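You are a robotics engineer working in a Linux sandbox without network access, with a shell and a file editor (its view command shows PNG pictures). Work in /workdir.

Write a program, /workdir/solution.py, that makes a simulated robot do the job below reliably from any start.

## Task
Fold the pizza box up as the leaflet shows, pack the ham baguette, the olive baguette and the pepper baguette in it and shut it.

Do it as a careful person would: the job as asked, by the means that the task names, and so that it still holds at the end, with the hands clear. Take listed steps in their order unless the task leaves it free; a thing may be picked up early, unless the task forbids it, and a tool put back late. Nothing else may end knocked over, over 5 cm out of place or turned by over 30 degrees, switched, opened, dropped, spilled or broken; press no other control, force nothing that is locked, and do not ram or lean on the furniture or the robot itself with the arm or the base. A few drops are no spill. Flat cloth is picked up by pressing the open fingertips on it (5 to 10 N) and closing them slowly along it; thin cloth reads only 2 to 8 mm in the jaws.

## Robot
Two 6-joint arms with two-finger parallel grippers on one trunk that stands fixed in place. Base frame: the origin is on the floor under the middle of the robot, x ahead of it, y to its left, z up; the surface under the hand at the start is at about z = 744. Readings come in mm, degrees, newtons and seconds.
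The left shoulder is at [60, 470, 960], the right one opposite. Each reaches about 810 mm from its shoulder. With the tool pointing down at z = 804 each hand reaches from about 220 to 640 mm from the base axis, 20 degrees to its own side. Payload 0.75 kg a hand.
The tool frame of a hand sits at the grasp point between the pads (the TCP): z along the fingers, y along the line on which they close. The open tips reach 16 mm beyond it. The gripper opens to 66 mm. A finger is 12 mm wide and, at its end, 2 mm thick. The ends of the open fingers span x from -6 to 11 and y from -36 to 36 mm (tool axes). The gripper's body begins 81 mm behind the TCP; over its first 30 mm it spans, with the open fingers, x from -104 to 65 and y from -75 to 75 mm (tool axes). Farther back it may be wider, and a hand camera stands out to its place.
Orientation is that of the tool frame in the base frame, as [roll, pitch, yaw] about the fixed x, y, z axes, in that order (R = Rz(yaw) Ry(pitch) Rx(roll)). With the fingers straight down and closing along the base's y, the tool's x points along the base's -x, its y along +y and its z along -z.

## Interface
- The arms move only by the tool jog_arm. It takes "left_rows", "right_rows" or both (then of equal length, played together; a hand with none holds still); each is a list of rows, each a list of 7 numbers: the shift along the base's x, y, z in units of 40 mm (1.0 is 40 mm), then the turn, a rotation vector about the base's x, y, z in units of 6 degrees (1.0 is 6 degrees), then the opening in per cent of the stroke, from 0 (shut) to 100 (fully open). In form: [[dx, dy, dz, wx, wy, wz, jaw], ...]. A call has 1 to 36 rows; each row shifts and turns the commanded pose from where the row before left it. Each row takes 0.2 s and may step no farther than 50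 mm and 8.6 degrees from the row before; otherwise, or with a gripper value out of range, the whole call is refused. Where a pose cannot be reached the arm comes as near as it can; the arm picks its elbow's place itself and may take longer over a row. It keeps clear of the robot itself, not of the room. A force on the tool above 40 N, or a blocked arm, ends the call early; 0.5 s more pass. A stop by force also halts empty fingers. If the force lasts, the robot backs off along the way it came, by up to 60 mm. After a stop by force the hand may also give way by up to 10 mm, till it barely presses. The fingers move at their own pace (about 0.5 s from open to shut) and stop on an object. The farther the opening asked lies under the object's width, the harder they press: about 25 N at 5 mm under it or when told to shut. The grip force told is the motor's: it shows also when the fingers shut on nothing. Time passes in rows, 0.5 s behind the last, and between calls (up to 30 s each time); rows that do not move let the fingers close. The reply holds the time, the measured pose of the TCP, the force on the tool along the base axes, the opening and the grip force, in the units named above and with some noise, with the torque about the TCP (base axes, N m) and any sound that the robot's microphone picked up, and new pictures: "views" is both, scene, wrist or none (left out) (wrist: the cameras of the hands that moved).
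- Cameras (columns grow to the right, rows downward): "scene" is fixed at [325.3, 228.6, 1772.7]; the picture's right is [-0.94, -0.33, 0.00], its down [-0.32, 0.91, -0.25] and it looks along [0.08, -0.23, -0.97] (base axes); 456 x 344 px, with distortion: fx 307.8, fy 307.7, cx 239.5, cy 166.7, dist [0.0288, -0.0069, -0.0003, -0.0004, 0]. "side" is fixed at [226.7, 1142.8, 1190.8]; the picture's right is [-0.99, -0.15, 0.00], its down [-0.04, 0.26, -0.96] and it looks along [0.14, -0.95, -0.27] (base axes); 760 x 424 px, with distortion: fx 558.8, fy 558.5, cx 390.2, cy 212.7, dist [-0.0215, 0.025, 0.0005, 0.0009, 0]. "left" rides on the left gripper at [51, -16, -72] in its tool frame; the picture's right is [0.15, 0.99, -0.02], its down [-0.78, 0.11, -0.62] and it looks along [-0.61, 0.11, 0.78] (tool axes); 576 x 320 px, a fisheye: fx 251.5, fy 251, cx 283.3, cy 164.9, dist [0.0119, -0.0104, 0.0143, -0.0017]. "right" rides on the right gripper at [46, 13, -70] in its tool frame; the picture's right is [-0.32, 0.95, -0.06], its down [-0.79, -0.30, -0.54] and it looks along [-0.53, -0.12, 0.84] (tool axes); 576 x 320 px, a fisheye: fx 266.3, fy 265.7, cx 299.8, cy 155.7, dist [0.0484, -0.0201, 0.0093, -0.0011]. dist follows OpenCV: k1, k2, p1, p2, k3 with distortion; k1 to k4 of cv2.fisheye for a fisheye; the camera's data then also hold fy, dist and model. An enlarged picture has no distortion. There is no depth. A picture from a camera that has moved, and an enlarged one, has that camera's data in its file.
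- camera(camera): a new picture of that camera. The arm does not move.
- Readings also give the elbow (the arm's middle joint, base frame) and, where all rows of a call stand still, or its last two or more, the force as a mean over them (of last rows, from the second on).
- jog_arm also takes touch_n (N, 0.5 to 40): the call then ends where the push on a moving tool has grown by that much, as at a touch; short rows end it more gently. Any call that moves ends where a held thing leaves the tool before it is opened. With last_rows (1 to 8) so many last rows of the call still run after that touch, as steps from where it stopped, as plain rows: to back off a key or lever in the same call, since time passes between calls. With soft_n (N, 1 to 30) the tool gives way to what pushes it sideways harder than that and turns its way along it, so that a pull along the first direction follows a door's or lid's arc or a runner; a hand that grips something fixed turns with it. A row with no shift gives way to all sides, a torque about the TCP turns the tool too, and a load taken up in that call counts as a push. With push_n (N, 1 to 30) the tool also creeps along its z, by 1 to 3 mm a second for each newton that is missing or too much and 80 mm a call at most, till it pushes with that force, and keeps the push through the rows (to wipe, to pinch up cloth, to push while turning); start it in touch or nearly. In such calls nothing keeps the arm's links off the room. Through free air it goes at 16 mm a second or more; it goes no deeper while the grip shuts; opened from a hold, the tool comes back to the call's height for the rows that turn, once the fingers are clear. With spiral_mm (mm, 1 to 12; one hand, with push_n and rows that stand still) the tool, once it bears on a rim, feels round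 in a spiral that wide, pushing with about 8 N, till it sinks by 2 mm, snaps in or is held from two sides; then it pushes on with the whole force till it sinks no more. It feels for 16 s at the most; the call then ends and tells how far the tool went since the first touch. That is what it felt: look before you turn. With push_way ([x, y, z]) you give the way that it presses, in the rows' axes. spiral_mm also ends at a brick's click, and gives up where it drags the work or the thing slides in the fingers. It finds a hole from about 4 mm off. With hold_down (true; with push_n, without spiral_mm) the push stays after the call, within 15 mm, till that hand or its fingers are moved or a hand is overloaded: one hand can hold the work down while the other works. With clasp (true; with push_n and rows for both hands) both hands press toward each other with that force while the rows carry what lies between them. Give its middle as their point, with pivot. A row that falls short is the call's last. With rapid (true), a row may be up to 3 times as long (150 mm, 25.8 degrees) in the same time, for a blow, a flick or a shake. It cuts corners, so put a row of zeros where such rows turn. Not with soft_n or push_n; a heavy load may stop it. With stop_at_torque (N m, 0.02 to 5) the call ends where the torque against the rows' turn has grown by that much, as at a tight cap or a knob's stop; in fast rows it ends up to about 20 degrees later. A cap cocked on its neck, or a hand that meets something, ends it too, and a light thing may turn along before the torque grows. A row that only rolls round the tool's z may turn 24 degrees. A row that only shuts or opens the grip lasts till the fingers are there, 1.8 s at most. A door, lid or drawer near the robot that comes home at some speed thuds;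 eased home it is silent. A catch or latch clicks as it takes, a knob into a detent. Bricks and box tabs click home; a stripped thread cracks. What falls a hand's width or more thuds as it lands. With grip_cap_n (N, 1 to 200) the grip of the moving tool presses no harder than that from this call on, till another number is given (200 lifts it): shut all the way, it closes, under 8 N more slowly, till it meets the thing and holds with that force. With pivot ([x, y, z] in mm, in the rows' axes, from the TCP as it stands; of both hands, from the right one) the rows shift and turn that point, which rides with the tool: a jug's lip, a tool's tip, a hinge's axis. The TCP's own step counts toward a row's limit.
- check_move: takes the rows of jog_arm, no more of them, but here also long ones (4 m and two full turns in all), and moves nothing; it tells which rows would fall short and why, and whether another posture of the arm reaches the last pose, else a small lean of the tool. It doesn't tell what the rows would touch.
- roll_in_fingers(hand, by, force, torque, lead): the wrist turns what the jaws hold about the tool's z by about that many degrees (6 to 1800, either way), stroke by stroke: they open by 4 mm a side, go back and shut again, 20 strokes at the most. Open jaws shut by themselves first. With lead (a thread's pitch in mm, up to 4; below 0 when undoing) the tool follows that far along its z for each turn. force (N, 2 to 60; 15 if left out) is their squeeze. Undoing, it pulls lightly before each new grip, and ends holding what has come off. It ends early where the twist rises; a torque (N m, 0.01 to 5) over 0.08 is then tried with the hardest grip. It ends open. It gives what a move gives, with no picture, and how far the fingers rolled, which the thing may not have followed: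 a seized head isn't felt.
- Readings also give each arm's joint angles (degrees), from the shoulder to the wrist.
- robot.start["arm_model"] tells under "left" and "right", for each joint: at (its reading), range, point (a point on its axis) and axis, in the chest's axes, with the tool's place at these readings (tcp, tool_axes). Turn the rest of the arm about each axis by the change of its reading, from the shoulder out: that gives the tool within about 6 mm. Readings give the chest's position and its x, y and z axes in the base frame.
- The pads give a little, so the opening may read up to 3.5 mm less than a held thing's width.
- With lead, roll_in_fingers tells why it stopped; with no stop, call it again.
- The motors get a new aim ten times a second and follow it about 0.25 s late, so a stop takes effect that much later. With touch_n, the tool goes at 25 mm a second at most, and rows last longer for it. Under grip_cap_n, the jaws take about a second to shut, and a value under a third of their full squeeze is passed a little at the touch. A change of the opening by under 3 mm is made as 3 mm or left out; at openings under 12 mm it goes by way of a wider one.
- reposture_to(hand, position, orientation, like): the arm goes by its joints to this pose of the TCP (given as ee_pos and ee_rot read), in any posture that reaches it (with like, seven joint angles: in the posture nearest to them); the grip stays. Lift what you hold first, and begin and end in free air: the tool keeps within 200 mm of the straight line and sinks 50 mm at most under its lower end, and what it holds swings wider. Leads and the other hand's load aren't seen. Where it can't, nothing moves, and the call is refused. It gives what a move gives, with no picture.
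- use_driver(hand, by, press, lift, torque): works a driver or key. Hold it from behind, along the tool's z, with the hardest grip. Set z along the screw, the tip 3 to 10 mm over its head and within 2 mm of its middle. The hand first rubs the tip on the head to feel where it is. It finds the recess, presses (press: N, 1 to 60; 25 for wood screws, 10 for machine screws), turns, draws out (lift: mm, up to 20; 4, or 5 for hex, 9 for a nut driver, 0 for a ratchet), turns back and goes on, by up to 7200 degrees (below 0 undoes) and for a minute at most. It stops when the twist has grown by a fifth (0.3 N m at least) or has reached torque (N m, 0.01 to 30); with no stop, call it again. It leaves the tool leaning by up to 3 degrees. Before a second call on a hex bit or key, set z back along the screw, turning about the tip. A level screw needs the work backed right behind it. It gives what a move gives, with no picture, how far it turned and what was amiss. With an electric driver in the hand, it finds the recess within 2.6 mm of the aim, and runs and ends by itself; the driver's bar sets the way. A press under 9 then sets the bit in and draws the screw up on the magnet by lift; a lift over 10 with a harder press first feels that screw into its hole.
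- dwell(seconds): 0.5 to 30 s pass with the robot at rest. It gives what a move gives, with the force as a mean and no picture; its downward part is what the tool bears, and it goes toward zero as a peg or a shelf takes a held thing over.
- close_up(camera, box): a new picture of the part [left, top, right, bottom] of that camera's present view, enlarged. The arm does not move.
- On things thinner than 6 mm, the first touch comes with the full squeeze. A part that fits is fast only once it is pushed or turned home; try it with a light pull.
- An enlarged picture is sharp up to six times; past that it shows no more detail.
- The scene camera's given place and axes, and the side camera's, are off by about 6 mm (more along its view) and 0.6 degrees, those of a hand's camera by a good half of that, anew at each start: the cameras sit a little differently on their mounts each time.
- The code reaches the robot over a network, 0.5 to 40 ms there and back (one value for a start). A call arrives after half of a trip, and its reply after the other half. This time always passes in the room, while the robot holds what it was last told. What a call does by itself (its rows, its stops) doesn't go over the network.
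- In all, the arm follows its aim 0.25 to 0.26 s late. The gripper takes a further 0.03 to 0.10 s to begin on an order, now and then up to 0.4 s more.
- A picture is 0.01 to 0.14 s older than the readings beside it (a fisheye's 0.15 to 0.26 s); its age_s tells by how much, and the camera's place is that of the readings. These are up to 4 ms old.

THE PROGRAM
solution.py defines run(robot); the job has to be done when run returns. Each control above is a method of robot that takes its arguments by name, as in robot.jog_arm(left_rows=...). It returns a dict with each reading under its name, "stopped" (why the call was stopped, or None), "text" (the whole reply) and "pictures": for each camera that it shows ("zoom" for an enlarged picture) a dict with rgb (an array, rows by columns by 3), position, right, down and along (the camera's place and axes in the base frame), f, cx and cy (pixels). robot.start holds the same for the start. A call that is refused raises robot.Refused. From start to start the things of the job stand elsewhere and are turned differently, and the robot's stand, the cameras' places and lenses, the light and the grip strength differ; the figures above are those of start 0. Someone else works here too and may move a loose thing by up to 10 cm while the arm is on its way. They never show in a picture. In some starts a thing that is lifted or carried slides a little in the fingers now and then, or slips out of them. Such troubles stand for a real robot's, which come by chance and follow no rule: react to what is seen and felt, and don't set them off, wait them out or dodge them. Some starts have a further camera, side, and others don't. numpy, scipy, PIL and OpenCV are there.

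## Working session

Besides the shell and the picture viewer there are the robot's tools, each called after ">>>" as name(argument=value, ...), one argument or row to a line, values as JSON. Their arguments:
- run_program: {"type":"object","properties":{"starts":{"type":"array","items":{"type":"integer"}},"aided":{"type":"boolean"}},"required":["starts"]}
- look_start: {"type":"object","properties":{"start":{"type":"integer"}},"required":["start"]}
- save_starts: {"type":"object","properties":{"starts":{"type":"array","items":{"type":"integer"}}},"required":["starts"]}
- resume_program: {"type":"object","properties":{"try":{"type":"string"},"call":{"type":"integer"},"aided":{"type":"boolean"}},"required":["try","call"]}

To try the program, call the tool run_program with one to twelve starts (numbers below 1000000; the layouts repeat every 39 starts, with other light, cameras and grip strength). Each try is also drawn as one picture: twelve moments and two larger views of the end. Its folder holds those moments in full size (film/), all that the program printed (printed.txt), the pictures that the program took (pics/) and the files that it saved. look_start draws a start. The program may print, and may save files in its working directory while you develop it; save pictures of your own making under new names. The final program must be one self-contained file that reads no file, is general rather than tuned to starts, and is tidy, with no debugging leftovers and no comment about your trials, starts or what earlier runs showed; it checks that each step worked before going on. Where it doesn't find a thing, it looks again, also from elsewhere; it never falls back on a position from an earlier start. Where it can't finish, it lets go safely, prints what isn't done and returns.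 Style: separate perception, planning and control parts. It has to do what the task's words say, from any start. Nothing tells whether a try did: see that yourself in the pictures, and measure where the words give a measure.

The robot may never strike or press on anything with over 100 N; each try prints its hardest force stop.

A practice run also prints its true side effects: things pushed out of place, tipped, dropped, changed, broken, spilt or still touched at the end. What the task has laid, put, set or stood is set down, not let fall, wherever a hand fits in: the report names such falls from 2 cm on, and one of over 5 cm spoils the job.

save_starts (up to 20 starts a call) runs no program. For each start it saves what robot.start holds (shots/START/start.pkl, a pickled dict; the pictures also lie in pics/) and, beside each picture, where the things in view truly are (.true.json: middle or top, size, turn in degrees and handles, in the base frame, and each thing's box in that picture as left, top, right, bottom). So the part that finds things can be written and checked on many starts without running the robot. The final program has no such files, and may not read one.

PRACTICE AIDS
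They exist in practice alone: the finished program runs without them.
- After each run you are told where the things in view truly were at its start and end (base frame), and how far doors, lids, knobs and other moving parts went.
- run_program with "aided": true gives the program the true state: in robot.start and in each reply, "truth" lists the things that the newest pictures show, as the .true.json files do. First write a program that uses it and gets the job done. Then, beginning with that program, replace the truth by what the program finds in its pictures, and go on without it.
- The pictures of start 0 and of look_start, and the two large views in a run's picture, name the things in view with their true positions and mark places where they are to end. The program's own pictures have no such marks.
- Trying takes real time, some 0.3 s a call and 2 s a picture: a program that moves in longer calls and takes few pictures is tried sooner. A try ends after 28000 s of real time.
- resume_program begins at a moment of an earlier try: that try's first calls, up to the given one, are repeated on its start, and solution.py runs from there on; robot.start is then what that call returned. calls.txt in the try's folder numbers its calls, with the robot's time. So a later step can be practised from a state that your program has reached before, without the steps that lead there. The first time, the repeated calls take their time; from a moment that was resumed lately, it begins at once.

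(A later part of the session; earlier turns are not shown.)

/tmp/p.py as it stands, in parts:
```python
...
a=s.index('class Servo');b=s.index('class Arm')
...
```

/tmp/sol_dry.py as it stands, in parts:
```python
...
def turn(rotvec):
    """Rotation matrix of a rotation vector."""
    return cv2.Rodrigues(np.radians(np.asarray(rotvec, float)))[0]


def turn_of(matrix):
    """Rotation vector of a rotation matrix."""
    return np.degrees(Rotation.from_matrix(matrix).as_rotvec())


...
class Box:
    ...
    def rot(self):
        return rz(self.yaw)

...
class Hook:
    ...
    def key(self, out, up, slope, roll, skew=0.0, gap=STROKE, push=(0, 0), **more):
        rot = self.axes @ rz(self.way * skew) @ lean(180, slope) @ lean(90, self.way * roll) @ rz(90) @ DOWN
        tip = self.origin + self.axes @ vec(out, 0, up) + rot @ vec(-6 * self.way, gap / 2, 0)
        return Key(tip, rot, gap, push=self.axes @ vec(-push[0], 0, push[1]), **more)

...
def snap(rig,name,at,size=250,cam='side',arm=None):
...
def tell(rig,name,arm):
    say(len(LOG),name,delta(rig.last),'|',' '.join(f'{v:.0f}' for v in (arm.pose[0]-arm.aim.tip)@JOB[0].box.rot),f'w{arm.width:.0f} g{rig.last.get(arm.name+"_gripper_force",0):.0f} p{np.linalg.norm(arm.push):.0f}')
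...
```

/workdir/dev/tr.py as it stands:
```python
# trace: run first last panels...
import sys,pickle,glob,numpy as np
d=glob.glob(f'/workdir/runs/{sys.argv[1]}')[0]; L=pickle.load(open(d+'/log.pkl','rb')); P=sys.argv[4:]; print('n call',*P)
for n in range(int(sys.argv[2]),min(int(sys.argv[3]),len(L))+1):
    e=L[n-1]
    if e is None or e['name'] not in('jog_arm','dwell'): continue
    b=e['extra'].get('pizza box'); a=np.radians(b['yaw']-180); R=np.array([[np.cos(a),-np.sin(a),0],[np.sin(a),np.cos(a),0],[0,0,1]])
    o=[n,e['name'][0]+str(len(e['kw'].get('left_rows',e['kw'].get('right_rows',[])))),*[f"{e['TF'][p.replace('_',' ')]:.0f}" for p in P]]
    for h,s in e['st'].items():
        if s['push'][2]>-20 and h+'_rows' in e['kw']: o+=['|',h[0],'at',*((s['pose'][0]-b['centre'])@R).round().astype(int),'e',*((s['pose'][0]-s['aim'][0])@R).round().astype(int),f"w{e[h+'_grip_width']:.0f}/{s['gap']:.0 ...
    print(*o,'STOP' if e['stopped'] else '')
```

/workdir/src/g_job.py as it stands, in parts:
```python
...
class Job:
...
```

```bash
cd /workdir && for s in 5 6 34 1 2 76 3; do echo "--- $s"; awk '/turning the wings in/,/turning the flap/' runs/055_start$s/out.txt | grep -v "^  #" | grep -v " see " | cut -c1-170 | head -24; done; ls runs/055_start5 runs/055_start5/pics | head -30
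```

```text
--- 5
== 328 turning the wings in
 plan near wing P=1 0.2s 1.3 [ 346. -126.] 13 right sc1.0 [-114. -234.] hold [0. 0.] [-0.  -0.5]
 plan far wing P=1 0.2s 1.5 [ 346. -126.] 13 right sc1.5 [ 114. -234.] hold [0. 0.] [-0.  -0.5]
337 set t598 box=345,-127,13 Lbe=84 Rw=122 | 2 2 1 w2 g33 p0
  fold back: 33 (82) true 34 lid 7/16
  fold flap: -2 (10) true -1
  fold far wing: -2 (36) true 0
  fold near wing: 71 (26) true 71
 plan far wing P=1 0.2s 1.4 [ 347. -128.] 13 right sc1.0 [ 114. -242.] hold [0. 0.] [-0.  -0.5]
353 set t629 box=344,-128,13 Lw=122 | 2 1 3 w2 g33 p0
  fold back: 31 (89) true 32 lid 10/15
  fold flap: -1 (10) true -1
  fold far wing: 74 (21) true 71
  fold near wing: 68 (16) true 71
== 360 creasing the wings
 plan near wing P=1 0.2s 3.9 [ 347. -128.] 12 right sc0.3 [-107. -245.] hold [0. 0.] [-0.  -0.5]
 plan far wing P=1 0.2s 5.3 [ 347. -128.] 12 right sc0.0 [  97. -246.] hold [0. 0.] [-0.  -0.5]
364 room 3s 2,0,-1 0,-2,-0 158 h4,1,-0 o3,-1,1 p3,0,-1
 plan near wing P=916 1.0s 3.3 [347. -56.] 39 right sc0.0 [ -94. -245.] hold [  0. -66.] [-0.  -0.5]
 plan far wing P=916 0.8s 3.0 [347. -56.] -6 right sc0.0 [  94. -245.] hold [  0. -66.] [-0.  -0.7]
 plan near wing P=1 0.0s None
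 plan far wing P=1 0.2s 1.3 [346. -59.] -6 right sc0.0 [  94. -246.] hold [  0. -66.] [ 0.2 -0.4]
382 set t687 box=345,-62,-5 Rbe=86 Lbe=86 bw=49 lid=14 Lw=71 | 1 -0 1 w9 g0 p2
  fold back: 33 (83) true 34 lid 12/11
--- 6
== 284 turning the wings in
 plan near wing P=1 0.3s 1.7 [369.  49.] 9 right sc1.0 [-114. -254.] hold [-50.   0.] [0. 0.]
 plan far wing P=1 0.3s 2.4 [369.  49.] 9 right sc1.5 [ 114. -253.] hold [-50.   0.] [0. 0.]
292 set t552 box=373,49,8 bw=31 lid=4 Rw=121 | 3 1 3 w2 g33 p0
  fold back: 34 (94) true 35 lid -3/3
  fold flap: -4 (4) true -0
  fold far wing: 2 (22) true 0
  fold near wing: 70 (32) true 70
 plan far wing P=1 0.3s 6.4 [370.  48.] 8 right sc1.5 [ 114. -256.] hold [-50.   0.] [0. 0.]
303 room 3s -4,-3,-1 -1,-0,0 158 h-0,-0,0 o-1,0,-0 p-2,-0,1
 plan far wing P=741 0.9s 2.7 [322.  96.] 8 right sc1.0 [ 114. -257.] hold [-50.   0.] [0. 0.]
 plan far wing P=1 0.3s 1.3 [321.  94.] 8 right sc1.0 [ 114. -257.] hold [-50.   0.] [0. 0.]
320 set t606 box=324,93,8 lid=2 Lw=123 | -0 3 2 w2 g33 p0
  fold back: 35 (89) true 34 lid -6/2
  fold flap: -1 (2) true -0
  fold far wing: 72 (21) true 71
  fold near wing: 71 (20) true 70
== 327 creasing the wings
 plan near wing P=1 0.3s 5.0 [322.  91.] 8 right sc1.3 [-111. -262.] hold [-25. -66.] [-0.2 -0.6]
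 plan far wing P=1 0.0s None
331 room 3s -4,-3,-1 -1,-1,0 158 h-0,-0,0 o-0,-1,-0 p-1,-0,1
 plan near wing P=505 0.9s 3.6 [335.  92.] 35 right sc0.3 [-104. -261.] hold [ 25. -66.] [ 0.2 -0.2]
 plan far wing P=505 0.7s 4.4 [419.  20.] -28 right sc0.3 [ 103. -260.] hold [ 25. -66.] [ 0.3 -0.3]
 plan near wing P=1 0.4s 2.0 [334.  92.] 34 right sc0.3 [-103. -260.] hold [-25. -66.] [-0.3 -0.3]
--- 34
== 356 turning the wings in
 plan near wing P=1 0.0s None
 plan far wing P=1 0.3s 1.2 [341. -60.] -3 right sc1.0 [ 114. -249.] hold [-50.   0.] [0. 0.]
365 set t704 box=342,-58,-3 Rbe=87 bw=30 lid=7 Lw=122 | 1 1 1 w2 g32 p0
  fold back: 34 (54) true 35 lid 0/7
  fold flap: 0 (5) true -0
  fold far wing: 72 (19) true 70
  fold near wing: -3 (6) true 0
 plan near wing P=1 0.0s None
376 room 4s -4,-6,-2 -17,0,-1 164 h1,-1,-1 o2,-1,-1 p1,-0,-0
 plan near wing P=179 0.6s 2.8 [342. -60.] 14 right sc1.0 [-114. -255.] hold [-25. -33.] [-0.1 -0.5]
 plan near wing P=1 0.4s 1.4 [342. -62.] 14 right sc1.0 [-114. -256.] hold [-25. -33.] [-0.2 -0.4]
394 set t761 box=343,-62,15 Lbe=88 bw=28 lid=6 Rw=122 | 1 0 3 w2 g32 p0
  fold back: 33 (94) true 33 lid 0/5
  fold flap: -1 (7) true -0
  fold far wing: 74 (16) true 70
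  fold near wing: 75 (39) true 71
== 401 creasing the wings
 plan near wing P=1 0.3s 2.7 [343. -64.] 14 right sc0.3 [-104. -256.] hold [  0. -66.] [-0.  -0.5]
 plan far wing P=1 0.0s None
410 set t791 box=345,-67,17 bw=52 lid=4 Rw=71 | 0 -2 1 w9 g0 p2
  fold back: 37 (89) true 36 lid 1/4
  fold flap: 0 (12) true -0
  fold far wing: 68 (12) true 70
--- 1
== 305 turning the wings in
 plan near wing P=1 0.3s 1.5 [358.  18.] 11 right sc1.0 [-114. -249.] hold [-50.   0.] [0. 0.]
 plan far wing P=1 0.3s 1.6 [358.  18.] 11 right sc1.5 [ 114. -250.] hold [-50.   0.] [0. 0.]
314 set t572 box=358,15,11 Rbe=86 bw=32 lid=4 Rw=121 | 4 3 3 w2 g33 p0
  fold back: 35 (85) true 37 lid -1/3
  fold flap: 1 (10) true -1
  fold far wing: 0 (31) true 0
  fold near wing: 71 (27) true 70
 plan far wing P=1 0.4s 1.6 [360.  15.] 11 right sc1.5 [ 114. -252.] hold [-50.   0.] [0. 0.]
330 set t604 box=360,10,10 bw=37 lid=1 Lw=122 flap=-13 | 3 -0 4 w2 g33 p0
  fold back: 39 (109) true 37 lid -7/0
  fold flap: 2 (20) true -1
  fold far wing: 73 (21) true 71
  fold near wing: 67 (16) true 70
== 337 creasing the wings
 plan near wing P=1 0.3s 3.1 [362.  12.] 10 right sc0.3 [-104. -252.] hold [-25. -66.] [-0.2 -0.4]
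 plan far wing P=1 0.3s 4.1 [362.  12.] 10 right sc0.0 [  97. -254.] hold [-25. -66.] [-0.2 -0.4]
346 set t636 box=361,9,10 bw=55 Rw=70 flap=-1 | 1 -1 -1 w10 g0 p2
  fold back: 36 (120) true 37 lid 0/2
  fold flap: 2 (30) true -1
  fold far wing: 76 (13) true 71
  fold near wing: 69 (35) true 70
 plan near wing P=1 0.3s 3.9 [363.   9.] 10 right sc1.3 [-111. -251.] hold [-25. -66.] [-0.2 -0.4]
 plan far wing P=1 0.3s 4.0 [363.   9.] 10 right sc0.0 [  97. -250.] hold [-25. -66.] [-0.2 -0.4]
--- 2
== 302 turning the wings in
 plan near wing P=1 0.2s 1.4 [ 338. -121.] 20 right sc1.0 [-114. -254.] hold [-25.   0.] [-0.1 -0.5]
 plan far wing P=1 0.2s 1.6 [ 338. -121.] 20 right sc1.5 [ 114. -253.] hold [-25.   0.] [-0.1 -0.5]
312 set t593 box=343,-119,20 Rbe=88 lid=5 Rw=123 | -0 1 1 w2 g32 p0
  fold back: 31 (79) true 36 lid 3/4
  fold flap: -2 (10) true 1
  fold far wing: 0 (26) true 0
  fold near wing: 75 (28) true 71
 plan far wing P=1 0.2s 1.6 [ 338. -122.] 20 right sc1.5 [ 114. -254.] hold [-25.   0.] [-0.1 -0.5]
327 set t623 box=344,-119,20 Lw=122 | 1 -1 4 w2 g32 p0
  fold back: 32 (88) true 36 lid 2/5
  fold flap: -5 (15) true 1
  fold far wing: 70 (22) true 71
  fold near wing: 75 (18) true 71
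== 334 creasing the wings
 plan near wing P=1 0.2s 3.1 [ 338. -122.] 20 right sc0.0 [ -94. -253.] hold [-25.   0.] [-0.1 -0.5]
 plan far wing P=1 0.2s 8.8 [ 338. -122.] 20 right sc0.0 [  97. -255.] hold [-25.   0.] [-0.1 -0.5]
343 set t656 box=346,-119,22 lid=1 Rw=158 | -1 -2 -1 w10 g6 p2
  fold back: 40 (83) true 36 lid -6/1
  fold flap: 2 (24) true 1
  fold far wing: 71 (17) true 71
  fold near wing: 97 (16) true 92
 plan far wing P=1 0.0s None
354 room 3s -12,-14,-2 -2,-10,-1 164 h-3,-6,0 o-4,-9,-0 p-3,-7,0
--- 76
== 319 turning the wings in
 plan near wing P=1 0.2s 1.4 [ 332. -122.] 13 right sc1.0 [-114. -253.] hold [0. 0.] [-0.  -0.5]
 plan far wing P=1 0.2s 1.6 [ 332. -122.] 13 right sc1.5 [ 114. -253.] hold [0. 0.] [-0.  -0.5]
327 set t630 Lbe=87 lid=7 Rw=123 | 0 -1 -1 w2 g33 p0
  fold back: 32 (91) true 36 lid 2/6
  fold flap: -2 (6) true -1
  fold far wing: 2 (37) true 0
  fold near wing: 71 (23) true 71
 plan far wing P=1 0.2s 1.6 [ 333. -122.] 13 right sc1.5 [ 114. -253.] hold [0. 0.] [-0.  -0.5]
343 set t661 box=328,-128,13 lid=4 Lw=123 flap=-4 | 2 -2 1 w2 g32 p0
  fold back: 33 (97) true 36 lid 1/3
  fold flap: -3 (11) true -1
  fold far wing: 74 (24) true 71
  fold near wing: 69 (7) true 71
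== 350 creasing the wings
 plan near wing P=1 0.2s 3.9 [ 333. -124.] 13 right sc0.3 [-107. -254.] hold [0. 0.] [-0.  -0.5]
 plan far wing P=1 0.0s None
354 room 4s 6,5,-1 3,1,1 151 h4,2,-2 o2,-0,-1 p4,4,-2
 plan near wing P=424 0.6s 4.6 [ 333. -125.] 40 right sc0.3 [-103. -253.] hold [0. 0.] [-0.  -0.5]
 plan far wing P=424 0.5s 4.0 [ 345. -101.] -14 right sc0.0 [  94. -253.] hold [  0. -33.] [ 0.2 -0.4]
366 set t709 box=332,-129,15 bw=49 Rw=145 flap=-1 | -1 -1 -1 w11 g7 p2
  fold back: 33 (116) true 36 lid 3/0
  fold flap: -1 (32) true -1
  fold far wing: 74 (20) true 71
--- 3
== 282 turning the wings in
 plan near wing P=1 0.3s 1.4 [332. -36.] 29 right sc1.0 [-114. -252.] hold [-25. -33.] [-0.2 -0.2]
 plan far wing P=1 0.0s None
290 set t540 box=338,-35,29 Rbe=83 bw=30 lid=4 Rw=122 | 1 2 -1 w2 g33 p0
  fold back: 32 (119) true 35 lid 1/4
  fold flap: 1 (7) true 0
  fold far wing: -0 (32) true 0
  fold near wing: 70 (35) true 70
 plan far wing P=1 0.0s None
301 room 4s -4,-2,-0 -6,-6,-0 171 h-5,-0,1 o-3,-2,2 p-5,-2,1
 plan far wing P=630 0.9s 2.6 [334. -37.] 11 right sc1.0 [ 114. -254.] hold [-50.   0.] [0. 0.]
 plan far wing P=1 0.3s 1.3 [335. -38.] 11 right sc1.0 [ 114. -255.] hold [-50.   0.] [0. 0.]
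318 set t594 box=340,-38,11 Lw=123 flap=-2 | 1 -1 0 w2 g33 p0
  fold back: 33 (89) true 35 lid -2/3
  fold flap: -2 (11) true -2
  fold far wing: 74 (19) true 71
  fold near wing: 68 (10) true 70
== 325 creasing the wings
 plan near wing P=1 0.3s 3.4 [336. -39.] 11 right sc0.3 [-107. -258.] hold [-25. -66.] [-0.2 -0.4]
 plan far wing P=1 0.3s 4.2 [336. -39.] 11 right sc0.0 [  97. -259.] hold [-25. -66.] [-0.2 -0.4]
329 room 3s -4,-2,-1 -6,-6,-0 171 h-5,-0,1 o-4,-2,2 p-5,-2,1
 plan near wing P=673 0.9s 3.0 [336. -39.] 29 right sc0.0 [ -94. -257.] hold [-25. -66.] [-0.2 -0.4]
 plan far wing P=673 0.7s 2.9 [336. -39.] -7 right sc0.0 [  94. -257.] hold [  0. -66.] [ 0.  -0.5]
339 set t638 box=340,-39,12 Rbe=85 bw=46 lid=1 Rw=156 | -2 1 -1 w11 g4 p2
runs/055_start5:
calls.txt
film
film.png
log.pkl
out.txt
pics
printed.txt
solution.py
start.pkl
views.pkl

runs/055_start5/pics:
000_left.json
000_left.png
000_right.json
000_right.png
000_scene.json
000_scene.png
000_side.json
000_side.png
002_scene.json
002_scene.png
003_zoom.json
003_zoom.png
004_scene.json
004_scene.png
005_zoom.json
005_zoom.png
006_scene.json
```

```bash
cd /workdir && cat src/c_see.py
```

```text
# ======================================================================================
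# Perception: pictures, and the things on the table
# ======================================================================================

TABLE_HEIGHT = 742.0
LEAFLET = vec(420, 193, 265)
TRAY = vec(161, 261, 28)
LOAF = vec(125, 44, 16)


def grid(*axes):
    return np.stack(np.meshgrid(*axes, indexing="ij"), -1).reshape(-1, len(axes)).astype(float)


def ramp(values, low, high):
    return np.clip((values - low) / (high - low), 0, 1)


def sample(image, pixels):
    return map_coordinates(image, [pixels[..., 1], pixels[..., 0]], order=1)


def paint(image, pixels, value):
    cv2.fillConvexPoly(image, cv2.convexHull(np.int32(pixels.round())), value)


class Picture:
    """A picture with its camera's pose, and maps of what its pixels show, judged against the table's colour.

    Warmth is 0 for the table, 1 for the card and more for the food; dark pixels are neither tan nor clear.
    """

    def __init__(self, data, white=None, card=0.42):
        self.position, self.axes = vec(*data["position"]), np.c_[data["right"], data["down"], data["along"]]
        self.focal, self.centre = vec(data["f"], data.get("fy", data["f"])), vec(data["cx"], data["cy"])
        self.fisheye, self.dist = data.get("model") == "fisheye", data.get("dist", np.zeros(5))
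        rgb = cv2.GaussianBlur(np.float32(data["rgb"]), (0, 0), 0.7)
        self.white, self.card = self.table_colour(rgb) if white is None else white, card
        self.red, self.green, self.blue = np.moveaxis(rgb / self.white + 0.06, -1, 0)
        self.warmth = np.log(self.red / self.blue) / card
        self.tan = ramp(self.warmth, 0.33, 0.67) * ramp(self.red, 0.26, 0.34)
        self.clear = ramp(self.warmth, 0.67, 0.33) * ramp(self.red, 0.42, 0.52)
        self.food = ramp(self.warmth, 1.15, 1.5) * self.tan

    def table_colour(self, rgb):
        pixels = self.project(grid(range(250, 700, 10), range(-450, 450, 10), [TABLE_HEIGHT]))
        colours = np.stack([sample(channel, pixels) for channel in np.moveaxis(rgb, -1, 0)], -1)
        blue = colours[:, 2]
        return np.median(colours[blue >= np.percentile(blue[blue > 0], 75)], axis=0)

    def project(self, points):
        local, k = (points - self.position) @ self.axes, self.dist
        radius = np.hypot(local[..., 0], local[..., 1]) + 1e-9
        if self.fisheye:
            r = np.arctan2(radius, local[..., 2])
            r = r * np.polyval([*k[3::-1], 1], np.minimum(r, 1.5) ** 2)
        else:
            r = radius / np.maximum(local[..., 2], 1)
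            r = r * np.polyval([k[4], k[1], k[0], 1], np.minimum(r, 1.2) ** 2)
        return self.centre + self.focal * local[..., :2] * (r / radius)[..., None]

    def scale(self, points):
        """Pixels to a millimetre."""
        return self.focal[0] / np.linalg.norm(points - self.position, axis=-1)

    @cached_property
    def grain(self):
        """Strength and doubled direction of the edges in and round the card, and where they can be told."""
        known = cv2.erode(np.minimum(self.tan + self.clear, 1), np.ones((5, 5)))
        slopes = [np.gradient(cv2.GaussianBlur(image, (0, 0), 0.8)) for image in (np.log(self.red), 0.4 * self.warmth)]
        doubled = sum((x + 1j * y) ** 2 for y, x in slopes)
        doubled *= known * cv2.dilate(self.tan, np.ones((5, 5))) / (np.abs(doubled) + 0.035 ** 2)
        return [cv2.GaussianBlur(part, (0, 0), 1.5) for part in (doubled.real, doubled.imag, known)]

    def across(self, points, tangents, outwards):
        """Where edges lie in the picture, their outward normals there, and the pixels they move a millimetre."""
        pixels = self.project(points)
        rates = self.project(points[:, None] + 0.1 * np.eye(3)) / 0.1 - pixels[:, None] / 0.1
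        normals = unit((tangents[:, None] @ rates)[:, 0, ::-1] * (1, -1))
        rates = (rates @ normals[..., None])[..., 0]
        signs = np.sign((rates * outwards).sum(1))[:, None]
        return pixels, signs * normals, signs * rates


def find_steps(image, inside, outside, pixels, normals, reach, least):
    """How far along each normal the image steps down from `inside` to `outside`; NaN where it doesn't."""
    offsets = np.arange(-np.ceil(np.max(reach)) - 3, np.ceil(np.max(reach)) + 3.1, 0.5)
    lines = pixels[:, None] + offsets[:, None] * normals[:, None]
    aside = 2 * normals[:, None, ::-1] * (1, -1)
    one, other = (values[:, 3:-9] - values[:, 9:-3] for values in sample(image, np.array([lines + aside, lines - aside])))
    drops, offsets = (one + other) / 2, offsets[6:-6]
    valid = ((sample(inside, lines[:, :-12]) > 0.5) & (sample(outside, lines[:, 12:]) > 0.5)
             & (np.minimum(one, other) > np.maximum(least, 0.6 * drops)) & (np.abs(offsets) <= np.c_[reach]))
    peaks = (valid * drops * (1 - 0.5 * np.abs(offsets) / np.c_[reach])).argmax(1)
    weights = np.maximum(drops, 0) ** 4 * (np.abs(offsets - offsets[peaks, None]) <= 2) + 1e-12
    return np.where(valid.any(1), weights @ offsets / weights.sum(1), np.nan)


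def finger_edges():
    """Points, tangents and outward normals of the open fingers' outline, as the hand's camera sees it."""
    edges = np.array([[(13.5, 45.1, -24), (8.5, 35.2, 0), (1, 0, 0)], [(8.5, 33, 0.8), (-1.7, 33, 0.8), (0, 0, 1)],
                      [(-1.7, 33, 0), (-6, 33, -24), (-1, 0, 0)]])
    return np.array([(a + t * (b - a), unit(b - a), out) for a, b, out in np.r_[edges, edges * (1, -1, 1)]
                     for t in np.linspace(0.2, 0.8, 7)]).transpose(1, 0, 2)


def camera_mount(picture, tip, rot):
    """Place and axes of a hand's camera in the tool's axes, set right by the fingertips; and whether they showed."""
    points, tangents, outwards = finger_edges() @ rot.T
    shift, dark = np.zeros(3), ramp(picture.red, 0.45, 0.35)
    for reach in (28, 20, 12, 6, 3, 3):
        pixels, normals, rates = picture.across(tip + shift + points, tangents, outwards)
        offsets = find_steps(-picture.red, dark, 1 - dark, pixels, normals, reach, 0.08)
        weights = np.nan_to_num(1 / (1 + (2 * offsets / reach) ** 2))
        shift += np.linalg.solve(rates.T * weights @ rates + np.eye(3) / 9,
                                 rates.T @ (weights * np.nan_to_num(offsets)) - shift / 9)
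    return ((picture.position - tip - shift) @ rot, rot.T @ picture.axes), weights.mean() > 0.6


def posed(points, poses):
    """Points set down at each of several poses (x, y, z, yaw)."""
    c, s = cos(poses[..., 3:]), sin(poses[..., 3:])
    x, y, z = points.T
    return poses[..., None, :3] + np.stack([c * x - s * y, s * x + c * y, z + 0 * c], -1)


class Pattern:
    """Points on a thing, and points beside it, by which it is found in a map of a picture."""

    def __init__(self, inside, outside):
        self.points = np.r_[inside, outside]
        self.weights = np.r_[np.full(len(inside), 1 / len(inside)), np.full(len(outside), -1 / len(outside))]

    def score(self, picture, image, poses):
        return np.concatenate([sample(image, picture.project(posed(self.points, part))) @ self.weights
                               for part in np.array_split(poses, len(poses) // 2000 + 1)])

    def find(self, picture, image, poses, step, swing):
        """The best pose, and its score, from first guesses that lie `step` mm and `swing` degrees apart."""
        moves = grid(*[(-1, 0, 1)] * 2, [0], (-1, 0, 1))
        scale = picture.scale(poses[:, :3].mean(0))
        for level in range(6):
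            scores = self.score(picture, cv2.GaussianBlur(image, (0, 0), scale * max(step / 2, 3)), poses)
            best = poses[np.argsort(-scores)[:24 >> level or 1]]
            step, swing = step / 2, swing / 2
            poses = (best[:, None] + moves * (step, step, 0, swing)).reshape(-1, 4)
        return best[0], scores.max()


def around(centre, reach, step, yaws):
    offsets = np.arange(-reach, reach + 1, step)
    return np.r_[centre, 0] + grid(offsets, offsets, [0], yaws)


def find_leaflet(picture, image, height):
    """The leaflet's pose, by its three rows of drawings and the paper between them."""
    def on_sheet(places):
        return np.array([(x, rise * cos(60) - LEAFLET[1] / 2, rise * sin(60)) for x, rise in places])

    drawings = [*product((-153, -50, 48, 150), (140, 225)), *product((-160, -130, -45, -5, 110, 144), (45, 62))]
    paper = [*product((-195, -101, 0, 99, 195), (100, 182, 270)), *product((-90, 50, 72, 180, 198), (25, 50, 75))]
    guesses = grid(range(460, 1000, 16), range(-640, 640, 16), [height], range(-138, -41, 8))
    return Pattern(on_sheet(drawings), on_sheet(paper)).find(picture, image, guesses, 16, 8)


def loaf_outline(length, width):
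    """Points round a baguette."""
    angles, straight = np.arange(15, 360, 30), (length - width) / 2
    ends = np.c_[np.sign(cos(angles)) * straight + width / 2 * cos(angles), width / 2 * sin(angles), 0 * angles]
    return np.r_[ends, grid(np.linspace(-0.8, 0.8, 7) * straight, (-width / 2, width / 2), [0])]


def find_loaves(picture, guesses, count):
    """The poses of the baguettes that lie near any of the guesses."""
    pattern, image, loaves = Pattern(loaf_outline(112, 34), loaf_outline(138, 54)), picture.food.copy(), []
    while len(loaves) < count:
        pose, score = pattern.find(picture, image, guesses, 12, 15)
        if score < 0.3:
            break
        loaves.append(pose)
        paint(image, picture.project(posed(pattern.points, pose)), 0)
    return loaves


def name_loaves(picture, loaves):
    """Tell three baguettes apart: ham is the least yellow, and pepper greener than olive."""
    tops = picture.project(posed(grid(range(-45, 46, 2), range(-10, 11, 2), [7]), np.array(loaves)))
    red, green, blue = (sample(channel, tops) for channel in (picture.red, picture.green, picture.blue))
    ham = np.percentile(green / blue, 25, axis=1).argmin()
    olive, pepper = sorted({0, 1, 2} - {ham}, key=lambda i: np.percentile(green[i] / red[i] * green[i], 25))
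    return {"ham": loaves[ham], "olive": loaves[olive], "pepper": loaves[pepper]}


def follow_loaves(loaves, expected):
    """Tell baguettes apart by where they were last, allowing that one has been moved."""
    def strain(order):
        return sum(np.linalg.norm(loaf[:2] - place[:2]) ** 0.5 for loaf, place in zip(order, expected.values()))

    return dict(zip(expected, min(permutations(loaves), key=strain)))


def rectangle(size, count=2):
    along = np.linspace(-0.5, 0.5, count)
    return np.r_[grid((-0.5, 0.5), along, [0]), grid(along, (-0.5, 0.5), [0])] * size


def find_tray(picture, centre):
    """The pose and size of the tray that lies about `centre`, by its rim, which is darker than the table."""
    def best(guesses, sizes, swing):
        finds = [(*Pattern(rectangle(size - 6, 16), rectangle(size + 14, 16)).find(picture, image, guesses, 8, swing), size)
                 for size in sizes]
        return max(finds, key=lambda find: find[1])[::2]

    brightest = cv2.dilate(np.minimum(picture.red, 1.1), np.ones([2 * int(9 * picture.scale(centre)) + 3] * 2))
    image, parts = ramp(picture.red / brightest, 0.9, 0.6) * (brightest > 0.5), np.linspace(0.9, 1.1, 6)
    pose, _ = best(around(centre, 104, 8, range(-90, 90, 6)), np.outer(parts, TRAY), 6)
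    return best(around(pose[:3], 24, 8, pose[3] + vec(-3, 0, 3)), grid(parts, parts, [1]) * TRAY, 3)


# ======================================================================================
# Perception: the box's pose and folds, and the errors of cameras and arms
# ======================================================================================


def lineage(name):
    return [name, *lineage(PANELS[name][0])] if PANELS[name][0] else []


def slab_planes(outline):
    normals = np.cross(unit(np.roll(outline, -1, 0) - outline), UP)
    planes = np.r_[np.c_[normals, (normals * outline).sum(1)], [(0, 0, 1, CARD / 2), (0, 0, -1, CARD / 2)]]
    return np.resize(planes, (9, 4))


PANEL_NAMES = list(PANELS)
SLABS = np.array([slab_planes(panel[3]) for panel in PANELS.values()])
MOVED_BY = np.array([[other in lineage(name) for other in PANELS] for name in PANELS])
EDGES = np.concatenate([np.insert(np.hstack(outline_points(panel[3], 7)), 6, i, axis=1)
                        for i, panel in enumerate(PANELS.values())])


def moved_with(names):
    """Which panels move when the named creases do."""
    return MOVED_BY[:, [PANEL_NAMES.index(name) for name in names]].any(1)


class Contour:
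    """Points on the edges of the box's panels that are in sight from `eye`."""

    def __init__(self, box, eye, panels=None):
        rots, shifts = (np.array(parts) for parts in zip(*map(box.frame, PANELS)))
        self.normals = SLABS[..., :3] @ rots.transpose(0, 2, 1)
        self.heights = SLABS[..., 3] + (self.normals @ (shifts - eye)[..., None])[..., 0]
        edges = EDGES if panels is None else EDGES[panels[EDGES[:, 6].astype(int)]]
        panel = edges[:, 6].astype(int)
        points, outwards = ((rots[panel] @ edges[:, i:i + 3, None])[..., 0] for i in (0, 3))
        faces, rays = rots[panel, :, 2], points + shifts[panel] - eye
        rays += CARD / 2 * faces * np.sign((rays * faces).sum(1) * -(rays * outwards).sum(1))[:, None]
        tangents = np.cross(faces, outwards)
        aside = unit(np.cross(tangents, rays))
        aside *= np.sign((aside * outwards).sum(1))[:, None]
        lengths = np.linalg.norm(rays, axis=1)
        near, far = (self.hits(unit(rays + np.c_[room] * aside)) for room in (0.5, 1.5 + lengths / 200))
        depth = np.minimum(near, far)
        turned = np.abs((faces * rots[depth.argmin(1), :, 2]).sum(1)) < cos(25)
        seen = (near.min(1) > lengths - 3) & (turned | (depth.min(1) > lengths + 12))
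        self.points, self.tangents, self.outwards = (v[seen] for v in (eye + rays, tangents, aside))
        self.panel, self.against_table = panel[seen], np.isinf(depth.min(1))[seen]

    def hits(self, rays):
        """How far each ray goes till it meets each panel."""
        slopes = (rays @ self.normals.reshape(-1, 3).T).reshape(len(rays), -1, 9) + 1e-12
        lengths = self.heights / slopes
        enter, leave = np.where(slopes < 0, lengths, 0).max(2), np.where(slopes > 0, lengths, np.inf).min(2)
        return np.where(enter < leave, enter, np.inf)


def box_pattern(box, picture):
    contour = Contour(box, picture.position)
    return Pattern(*(box.local(contour.points + room * contour.outwards)[contour.against_table][::2] for room in (-7, 7)))


def fold_evidence(box, pictures, name):
    """How well a panel, and those that hang on it, match the edges in the pictures."""
    total = 0.0
    for picture in pictures:
        contour = Contour(box, picture.position, MOVED_BY[:, PANEL_NAMES.index(name)])
        pixels, normals, _ = picture.across(contour.points, contour.tangents, contour.outwards)
        (x, y), (straight, slanted, known) = normals.T, (sample(part, pixels) for part in picture.grain)
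        inside, outside = (picture.project(contour.points + room * contour.outwards) for room in (-2.5, 4))
        wrong = sample(picture.clear, inside) + contour.against_table * sample(picture.tan, outside)
        spacing = np.linalg.norm(picture.project(contour.points + 7 * contour.tangents) - pixels, axis=1)
        total += np.minimum(spacing / 5, 1) @ (straight * (x * x - y * y) + slanted * 2 * x * y - 0.15 * known - 0.3 * wrong)
    return total


def find_fold(box, pictures, name, spans):
    """A crease's angle within its span, and by how much that matches better than clearly different ones.

    A wall can only be told together with the strip that hangs on it, so that strip's angles are given too.
    """
    strip = {"front": ("rim", "inner"), "back": ("lid",)}.get(name, ())
    names, columns = (name, *strip), [0] + [1] * len(strip)

    def scores(options):
        evidence = [fold_evidence(box.folded(dict(zip(names, angles))), pictures, name) for angles in options]
        return evidence - np.abs(options - [box.folds[crease] for crease in names]).mean(1) / 60

    steps = (5, 2) if strip else (3,)
    options = grid(*(np.arange(*spans[crease], step) for crease, step in zip(names, steps)))[:, columns]
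    coarse = scores(options)
    near = options[coarse.argmax()] + grid(*[range(-2, 3)] * len(steps))[:, columns]
    fine = scores(near)
    best = near[fine.argmax()]
    return dict(zip(names, best)), fine.max() - coarse[np.abs((options - best).sum(1)) > 12].max(initial=-np.inf)


def box_mask(box, picture):
    mask = np.zeros(picture.red.shape, np.uint8)
    for name, panel in PANELS.items():
        outline = np.linspace(panel[3], np.roll(panel[3], -1, 0), 8, endpoint=False, axis=1).reshape(-1, 3)
        for face in (-CARD / 2, CARD / 2):
            pixels = np.clip(picture.project(box.place(name, outline + face * UP)), -5000, 5000)
            cv2.fillPoly(mask, [np.int32(16 * pixels)], 1, shift=4)
    return mask


def twists(points, axes):
    """Velocity at the origin and rate of turn, for a degree about each axis."""
    return np.radians(np.c_[np.cross(points, axes), axes])


class Tracker:
    """A Kalman filter over the box's pose and folds, the scene camera's mount, and the arms' joint errors.

    An arm's error has a lasting part, and a passing one that changes with its posture.
    """

    POSE, PLACE, FOLDS, SCENE = np.r_[:4], np.r_[0, 1, 3], np.r_[4:19], np.r_[19:25]
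    LASTING = {"left": np.r_[25:31], "right": np.r_[31:37]}
    PASSING = {"left": np.r_[37:43], "right": np.r_[43:49]}
    PLAY = vec(0.15, 0.15, 0.2, 0.4, 0.3, 0.5)

    def __init__(self, chains, pose):
        self.chains, self.mean, self.locked = chains, np.r_[pose, np.zeros(45)], {}
        self.cov = np.diag(np.r_[30, 30, 8, 5, [0.3] * 15, 6, 6, 10, [0.6] * 3, [1.5, 1, 1, 4, 2, 4] * 2,
                                 self.PLAY, self.PLAY] ** 2)

    @property
    def box(self):
        return Box(self.mean[:3], self.mean[3], zip(PANELS, self.mean[self.FOLDS]))

    def joint_error(self, hand):
        return self.mean[self.LASTING[hand]] + self.mean[self.PASSING[hand]]

    def assume(self, which, values, spread):
        """Forget what was known of some numbers."""
        self.mean[which], self.cov[which], self.cov[:, which] = values, 0, 0
        self.loosen(which, spread)

    def loosen(self, which, spread):
        self.cov[which, which] += np.square(spread)

    def assume_folds(self, folds):
        self.mean[self.FOLDS] = list(self.box.folded(folds).folds.values())

    def predict(self):
        """Allow for what happens between two looks: the arms move, the box shifts, and creases give."""
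        self.assume_folds(self.locked)
        raised = moved_with(compress(PANELS, self.mean[self.FOLDS] > 7))
        loose = raised & ~np.isin(PANEL_NAMES, list(self.locked))
        self.assume(self.FOLDS, raised * self.mean[self.FOLDS], np.where(loose, 3, 0.4))
        self.loosen(self.PLACE, (7, 7, 2))
        for hand in HANDS:
            self.assume(self.PASSING[hand], 0, self.PLAY)

    def place_camera(self, view):
        """Put a view's camera where it is now thought to be; returns how each number moves it."""
        moves = np.zeros((len(self.mean), 6))
        if view.camera in HANDS:
            points, axes, tcp, rot = self.chains[view.camera].frames(view.joints + self.joint_error(view.camera))
            view.picture.position, view.picture.axes = tcp + rot @ (view.mount[0] + TIP * UP), rot @ view.mount[1]
            moves[self.LASTING[view.camera]] = moves[self.PASSING[view.camera]] = twists(points, axes)
        else:
            shift, swing = self.mean[self.SCENE].reshape(2, 3)
            view.picture.position, view.picture.axes = view.mount[0] + shift, turn(swing) @ view.mount[1]
            moves[self.SCENE] = np.r_[np.eye(3, 6), twists(view.picture.position, np.eye(3))]
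        return moves

    def measure(self, view, panels, part):
        """The outline's offsets (in units of their noise), how each number changes them, and which are not hidden."""
        moves, box, picture = -self.place_camera(view), self.box, view.picture
        moves[self.POSE] = np.r_[np.eye(3, 6), twists(box.origin, UP[None])]
        middles, axes = zip(*map(box.crease, PANEL_NAMES[1:]))
        moves[self.FOLDS[1:]] = twists(np.array(middles), -np.array(axes)[:, :, 1])
        contour = Contour(box, picture.position, panels)
        pixels, normals, rates = picture.across(contour.points, contour.tangents, contour.outwards)
        known = picture.tan + picture.clear
        use = contour.against_table & (sample(known, pixels + 3 * normals) * sample(known, pixels - 3 * normals) > 0.6)
        slopes = np.c_[rates, np.cross(contour.points, rates)][use] @ moves.T
        slopes[:, self.FOLDS] *= MOVED_BY[contour.panel[use]]
        if not use.any():
            return np.zeros(0), slopes, np.zeros(0)
        noise = np.hypot(0.7, 0.7 * picture.scale(contour.points[use]))
        reach = 2.5 * noise + part * np.minimum(2.5 * np.sqrt((slopes @ self.cov * slopes).sum(1)), 50)
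        offsets = find_steps(picture.warmth, picture.tan * (picture.warmth < 1.6), picture.clear,
                             pixels[use], normals[use], reach, 0.15)
        return offsets / noise, slopes / noise[:, None], reach / noise

    def fit(self, views, panels=None):
        """Update from the box's outline; returns the share of it that matches, and the new covariance."""
        prior, information = self.mean.copy(), np.linalg.inv(self.cov)
        for part in (1, 1, 0.6, 0.35, 0.2, 0.1, 0, 0):
            measured = [self.measure(view, panels, part) for view in views]
            offsets, slopes, reach = (np.concatenate(parts) for parts in zip(*measured))
            weights = np.nan_to_num(0.25 / (1 + (2.5 * offsets / reach) ** 2) ** 2) / (reach / 2.5)
            total = information + slopes.T * weights @ slopes
            self.mean += np.linalg.solve(total, slopes.T @ (weights * np.nan_to_num(offsets))
                                         + information @ (prior - self.mean))
        return [np.isfinite(offsets) for offsets, _, _ in measured], np.linalg.inv(total)


@dataclass
class View:
    camera: str
    picture: Picture
    mount: tuple
    joints: np.ndarray = None


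class Eyes:
    """Takes pictures, and keeps each camera's colours and mount, and which creases have moved unseen."""

    def __init__(self, rig):
        self.rig, self.tracker, self.tray, self.unsure = rig, None, None, {}
        self.colours, self.mounts = {}, {}
        self.overview = self.view("scene", rig.robot.start["pictures"]["scene"]).picture

    def view(self, camera, data):
        picture = Picture(data, *self.colours.get(camera, ()))
        self.colours[camera] = picture.white, picture.card
        view = View(camera, picture, (picture.position, picture.axes))
        if camera in HANDS:
            arm = self.rig.arms[camera]
            mount, sure = self.mounts.get(camera) or camera_mount(picture, *arm.chain.tip_pose(arm.q_read))
            self.mounts[camera] = sure and (mount, sure)
            view = View(camera, picture, mount, arm.q_read)
        if self.tracker:
            self.tracker.place_camera(view)
        return view

    def take(self, camera):
        return self.view(camera, self.rig.call("camera", camera=camera)["pictures"][camera])

    def close_up(self, points):
        pixels, size = self.overview.project(points), vec(*self.overview.red.shape[::-1])
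        half = size * min((np.ptp(pixels, axis=0) / 2 / size).max() + 0.05, 0.5)
        middle = np.clip((pixels.min(0) + pixels.max(0)) / 2, half, size - half)
        reply = self.rig.call("close_up", camera="scene", box=[int(v) for v in (*middle - half, *middle + half)])
        return self.view("scene", reply["pictures"]["zoom"])

    def box_view(self):
        """A close view of the box, with room for panels that may not have been folded."""
        box = self.tracker.box
        unfolded = box.folded({name: low for name, (low, _) in self.unsure.items()})
        return self.close_up(np.r_[box.surface(), unfolded.surface()])

    def learn_colours(self, view):
        """Take the colours of card and table from both sides of the blank's outline."""
        picture = view.picture
        contour = Contour(self.tracker.box, picture.position)
        card, table = (sample(picture.warmth, pixels)[sample(shown, pixels) > 0.5] for pixels, shown in (
            (picture.project(contour.points - 12 * contour.outwards), picture.tan),
            (picture.project(contour.points + 12 * contour.outwards), picture.clear)))
        if min(len(card), len(table)) > 30:
            cast = np.exp(np.median(table) * picture.card * vec(0.5, 0, -0.5))
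            self.colours[view.camera] = picture.white * cast, picture.card * (np.median(card) - np.median(table))

    def update(self, views):
        """Fit the box to the views and tell whether it matches the first; others that it doesn't are left out."""
        tracker = self.tracker
        tracker.predict()
        before = tracker.mean.copy()
        while True:
            matches, cov = tracker.fit(views, ~moved_with(self.unsure))
            first, *shares = [(match.sum() + 8) / (len(match) + 8) for match in matches]
            if min(shares, default=1) > 0.6:
                break
            tracker.mean = before.copy()
            views = views[:1] + [view for view, share in zip(views[1:], shares) if share > min(shares)]
        if first < 0.73 or sum(map(sum, matches)) < 30:
            tracker.mean = before
            return False
        tracker.cov = cov
        for hand, arm in self.rig.arms.items():
            arm.zero_error = tracker.joint_error(hand)
        return True

    def expect(self, *strokes):
        """Note the creases that strokes will move, the chief one first, with the span that each may be left in."""
        box, keys = self.tracker.box, [key for stroke in strokes for key in stroke.keys]
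        self.unsure = {}
        for name in (strokes[0].touches[0], *compress(PANELS, moved_with(strokes[0].touches))):
            angles = [box.folds[name], *(key.folds[name] for key in keys if name in key.folds)]
            self.unsure[name] = min(angles) - 22, max(angles) + 15

    def find_folds(self, views, spans):
        """Measure creases, each within its span; returns the ones that showed clearly."""
        clear = []
        for name in PANELS:
            if name in spans and name not in (*self.tracker.locked, *clear):
                folds, margin = find_fold(self.tracker.box, [view.picture for view in views], name, spans)
                if margin > 3.5:
                    self.tracker.assume_folds(folds)
                    clear += folds
        return clear

    def find_box(self):
        """Search the whole table for the box, in about the shape that it is thought to have."""
        picture, known = self.take("scene").picture, self.tracker
        box = known.box if known else Box(vec(400, 0, TABLE_HEIGHT), 0)
        yaws = box.yaw + (np.arange(-42, 43, 6) if known else np.arange(-180, 180, 6))
        guesses = grid(range(180, 680, 16), range(-480, 400, 16), box.origin[2:], yaws)
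        pose, score = box_pattern(box, picture).find(picture, picture.tan - picture.clear, guesses, 16, 6)
        if score < 0.6:
            return False
        self.tracker = known or Tracker(self.rig.chains, pose)
        before = self.tracker.mean.copy()
        self.tracker.assume(Tracker.PLACE, pose[Tracker.PLACE], (15, 15, 4))
        views = [self.box_view()]
        if self.update(views):
            return True
        if known:
            self.tracker.fit(views, ~moved_with(self.unsure))
            self.find_folds(views, {name: (min(box.folds[name], 0) - 18, max(box.folds[name], 0) + 30)
                                    for name in PANEL_NAMES[1:]} | self.unsure)
            if self.update(views):
                return True
        self.tracker.mean = before
        self.tracker = known
        return False

    def find_room(self, expected, count):
        """The leaflet's pose, the tray's pose and size, and the poses by name of the `count` baguettes in sight."""
        box, picture = self.tracker.box, self.take("scene").picture
        guesses = grid(range(160, 760, 12), range(-600, 600, 12), [box.origin[2] + LOAF[2]], range(0, 180, 15))
        loaves, others = find_loaves(picture, guesses, count), box_mask(box, picture)
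        for loaf in loaves:
            paint(others, picture.project(posed(loaf_outline(150, 70), loaf)), 1)
        leaflet, score = find_leaflet(picture, (picture.tan - picture.clear) * (1 - others), box.origin[2])
        near = loaves if self.tray is None else [*loaves, self.tray]
        if score < 0.9 or not near:
            return None
        guesses = guesses[cdist(guesses[:, :2], np.array(near)[:, :2]).min(1) < 150]
        picture = self.close_up(guesses[:, :3]).picture
        loaves = find_loaves(picture, guesses, count)
        if len(loaves) < count:
            return None
        centre = np.mean(loaves, axis=0) if self.tray is None else self.tray
        self.tray, size = find_tray(picture, vec(*centre[:2], box.origin[2] + 11))
        named = name_loaves(picture, loaves) if loaves and not expected else follow_loaves(loaves, expected)
        return leaflet, (self.tray, size), named

    def find_loaf(self, hand, loaf):
        """A baguette's pose as the hand's camera sees it, if it still lies about where it did."""
        found = find_loaves(self.take(hand).picture, around(loaf[:3], 12, 12, loaf[3] + vec(-15, 0, 15)), 1)
        return found[0] if found and np.linalg.norm(found[0] - loaf) < 18 else None
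```

```bash
cd /workdir && for s in 5 6 34 1; do ls runs/055_start$s/pics | grep -c side; done; awk '/creasing the wings/,/turning the flap/' runs/055_start5/out.txt | grep -v "^  #" | cut -c1-170 | head -40; ./py dev/tr.py 055_start5 376 384 back lid far_wing; ./py dev/tr.py 055_start34 404 412 back lid near_wing; cat dev/res.py
```

```text
2
2
2
2
== 360 creasing the wings
 plan near wing P=1 0.2s 3.9 [ 347. -128.] 12 right sc0.3 [-107. -245.] hold [0. 0.] [-0.  -0.5]
 plan far wing P=1 0.2s 5.3 [ 347. -128.] 12 right sc0.0 [  97. -246.] hold [0. 0.] [-0.  -0.5]
362 see True s205/209 d 3 -0 -0 -0 near back ear:78/83
364 room 3s 2,0,-1 0,-2,-0 158 h4,1,-0 o3,-1,1 p3,0,-1
 plan near wing P=916 1.0s 3.3 [347. -56.] 39 right sc0.0 [ -94. -245.] hold [  0. -66.] [-0.  -0.5]
 plan far wing P=916 0.8s 3.0 [347. -56.] -6 right sc0.0 [  94. -245.] hold [  0. -66.] [-0.  -0.7]
368 see True s152/156 r59/59 d 3 -0 -0 -0 near back ear:78/83
373 see True s146/147 r58/58 d 3 -1 -0 -0 far wing:74/71 near back ear:78/83
 plan near wing P=1 0.0s None
 plan far wing P=1 0.2s 1.3 [346. -59.] -6 right sc0.0 [  94. -246.] hold [  0. -66.] [ 0.2 -0.4]
378 see True s192/196 l38/39 r60/100 d 3 -0 -0 -0 near back ear:78/83
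382 set t687 box=345,-62,-5 Rbe=86 Lbe=86 bw=49 lid=14 Lw=71 | 1 -0 1 w9 g0 p2
389 see True s82/85 l26/26 d 4 -1 -0 0 back:31/34 far wing:74/71 near back ear:78/83
  fold back: 33 (83) true 34 lid 12/11
  fold flap: 2 (19) true -1
  fold far wing: 75 (30) true 71
  fold near wing: 68 (9) true 71
389 see True s192/196 l42/42 r55/83 d 4 -0 -0 -0 far wing:74/71 near back ear:78/83
 plan near wing P=1 0.0s None
 plan far wing P=1 0.3s 1.0 [348. -61.] -6 right sc0.0 [  94. -237.] hold [  0. -66.] [ 0.2 -0.4]
394 see True s190/195 l36/38 r71/103 d 3 0 0 -1 lid:8/11 near back ear:78/83
398 set t714 box=346,-65,-6 bw=53 | 0 -1 2 w10 g0 p2
405 see True s83/85 l27/27 r54/61 d 3 0 0 -0 lid:10/16 far wing:74/71 near back ear:78/83
  fold back: 32 (118) true 34 lid 13/16
  fold flap: -0 (22) true -1
  fold far wing: 73 (31) true 71
  fold near wing: 72 (9) true 71
405 see True s196/198 l43/47 r73/106 d 3 0 -0 -0 lid:11/16 near back ear:78/83
 plan near wing P=1 0.0s None
 plan far wing P=1 0.3s 1.6 [348. -63.] -6 right sc0.0 [  94. -239.] hold [  0. -66.] [ 0.2 -0.4]
410 see True s191/195 l27/27 r63/101 d 3 1 -0 -0 near back ear:79/83
414 set t746 bw=51 | 1 -0 1 w10 g0 p2
421 see True s76/80 l19/20 r50/71 d 3 0 -0 -0 lid:11/15 near back ear:79/83
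  fold back: 34 (82) true 34 lid 11/15
  fold flap: -1 (15) true -1
  fold far wing: 72 (22) true 71
  fold near wing: 70 (9) true 71
421 see True s185/192 l29/30 r66/93 d 3 0 -0 -0 lid:11/15 near back ear:80/83
 plan near wing P=1 0.0s None
n call back lid far_wing
379 j5 32 8 71 | l at 1 -65 6 e 1 -3 5 w66/66 g0 p 0 0 -6 
380 j1 32 8 71 
381 j27 52 15 71 | r at 64 -203 156 e 0 0 1 w25/26 g0 p -5 0 0 
382 j3 49 14 71 | r at 61 -209 152 e 1 0 1 w9/10 g0 p -2 0 0 
383 d0 49 14 71 
384 j19 35 11 71 | r at 131 -323 130 e 1 0 0 w65/64 g0 p 0 0 0 
n call back lid near_wing
407 j5 33 -1 71 | l at -1 -66 6 e 1 -2 5 w64/66 g0 p 0 0 -6 
408 j1 33 -1 71 
409 j25 55 5 71 | r at -78 -215 147 e 1 -2 2 w26/26 g0 p 5 0 0 
410 j3 52 4 71 | r at -74 -220 141 e 0 -2 1 w9/10 g0 p 2 0 0 
411 d0 52 4 71 
412 j20 36 4 71 | r at -153 -325 134 e -1 0 2 w53/53 g0 p 0 0 0 
# emits the state of run RUN after call N as source, for resume_program (job state: as it was when call N+1 returned)
import sys,pickle,glob,base64,zlib,os
run,n=sys.argv[1].split(':'); n=int(n); d=glob.glob(f'/workdir/runs/{run}*')[0]; L=pickle.load(open(d+'/log.pkl','rb')); e=L[n-1]; nx=L[min(n,len(L)-1)]
st=d.split('start')[1].split('_')[0]; s=pickle.load(open(sorted(glob.glob(f'/workdir/runs/*start{st}/start.pkl')+glob.glob(f'/workdir/runs/*start{st}_*/start.pkl'))[-1],'rb'))
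for h in e['st']: e['st'][h]['zero']=nx['st'][h]['zero']
print("RESUME=pickle.loads(__import__('zlib').decompress(__import__('base64').b64decode(%r)))"%base64.b64encode(zlib.compress(pickle.dumps(dict(n=n,st=e['st'],job=nx['job'],extra=e.get('extra'),TF=e.get('TF',{}),arm_model=s['arm_model'],cams={k:dict(v,rgb=v['rgb']*0+99) for k,v in s['pictures'].items() if k in('scene','side')})))))
```

```bash
cd /workdir && cat > dev/e21.py <<'E'
_ps=pinch_strokes
def pinch_strokes(box,wing):
    out=[]
    for s in _ps(box,wing):
        k=s.keys; mid=lambda a,b,t: replace(b,tip=a.tip+t*(b.tip-a.tip),rot=turn(t*turn_of(b.rot@a.rot.T))@a.rot,gap=a.gap+t*(b.gap-a.gap),push=a.push+t*(b.push-a.push),mark='halt')
        out.append(replace(s,keys=[k[0],replace(k[1],mark='halt'),mid(k[1],k[2],.5),replace(k[2],mark='halt'),mid(k[2],k[3],.33),mid(k[2],k[3],.66),replace(k[3],mark='halt'),*k[4:]]))
    return out
def _n(self,key,arm):
    tell(self.rig,key.mark or 'end',arm)
    if key.mark: snap(self.rig,'c',None,cam=arm.name)
    if key.mark=='set': raise SystemError
Job.note=_n
_r2=run
def run(robot):
    try: _r2(robot)
    except SystemError: pass
E
RES=055_start34:401 ./mk dev/e21.py
```

```text
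(no output)
```

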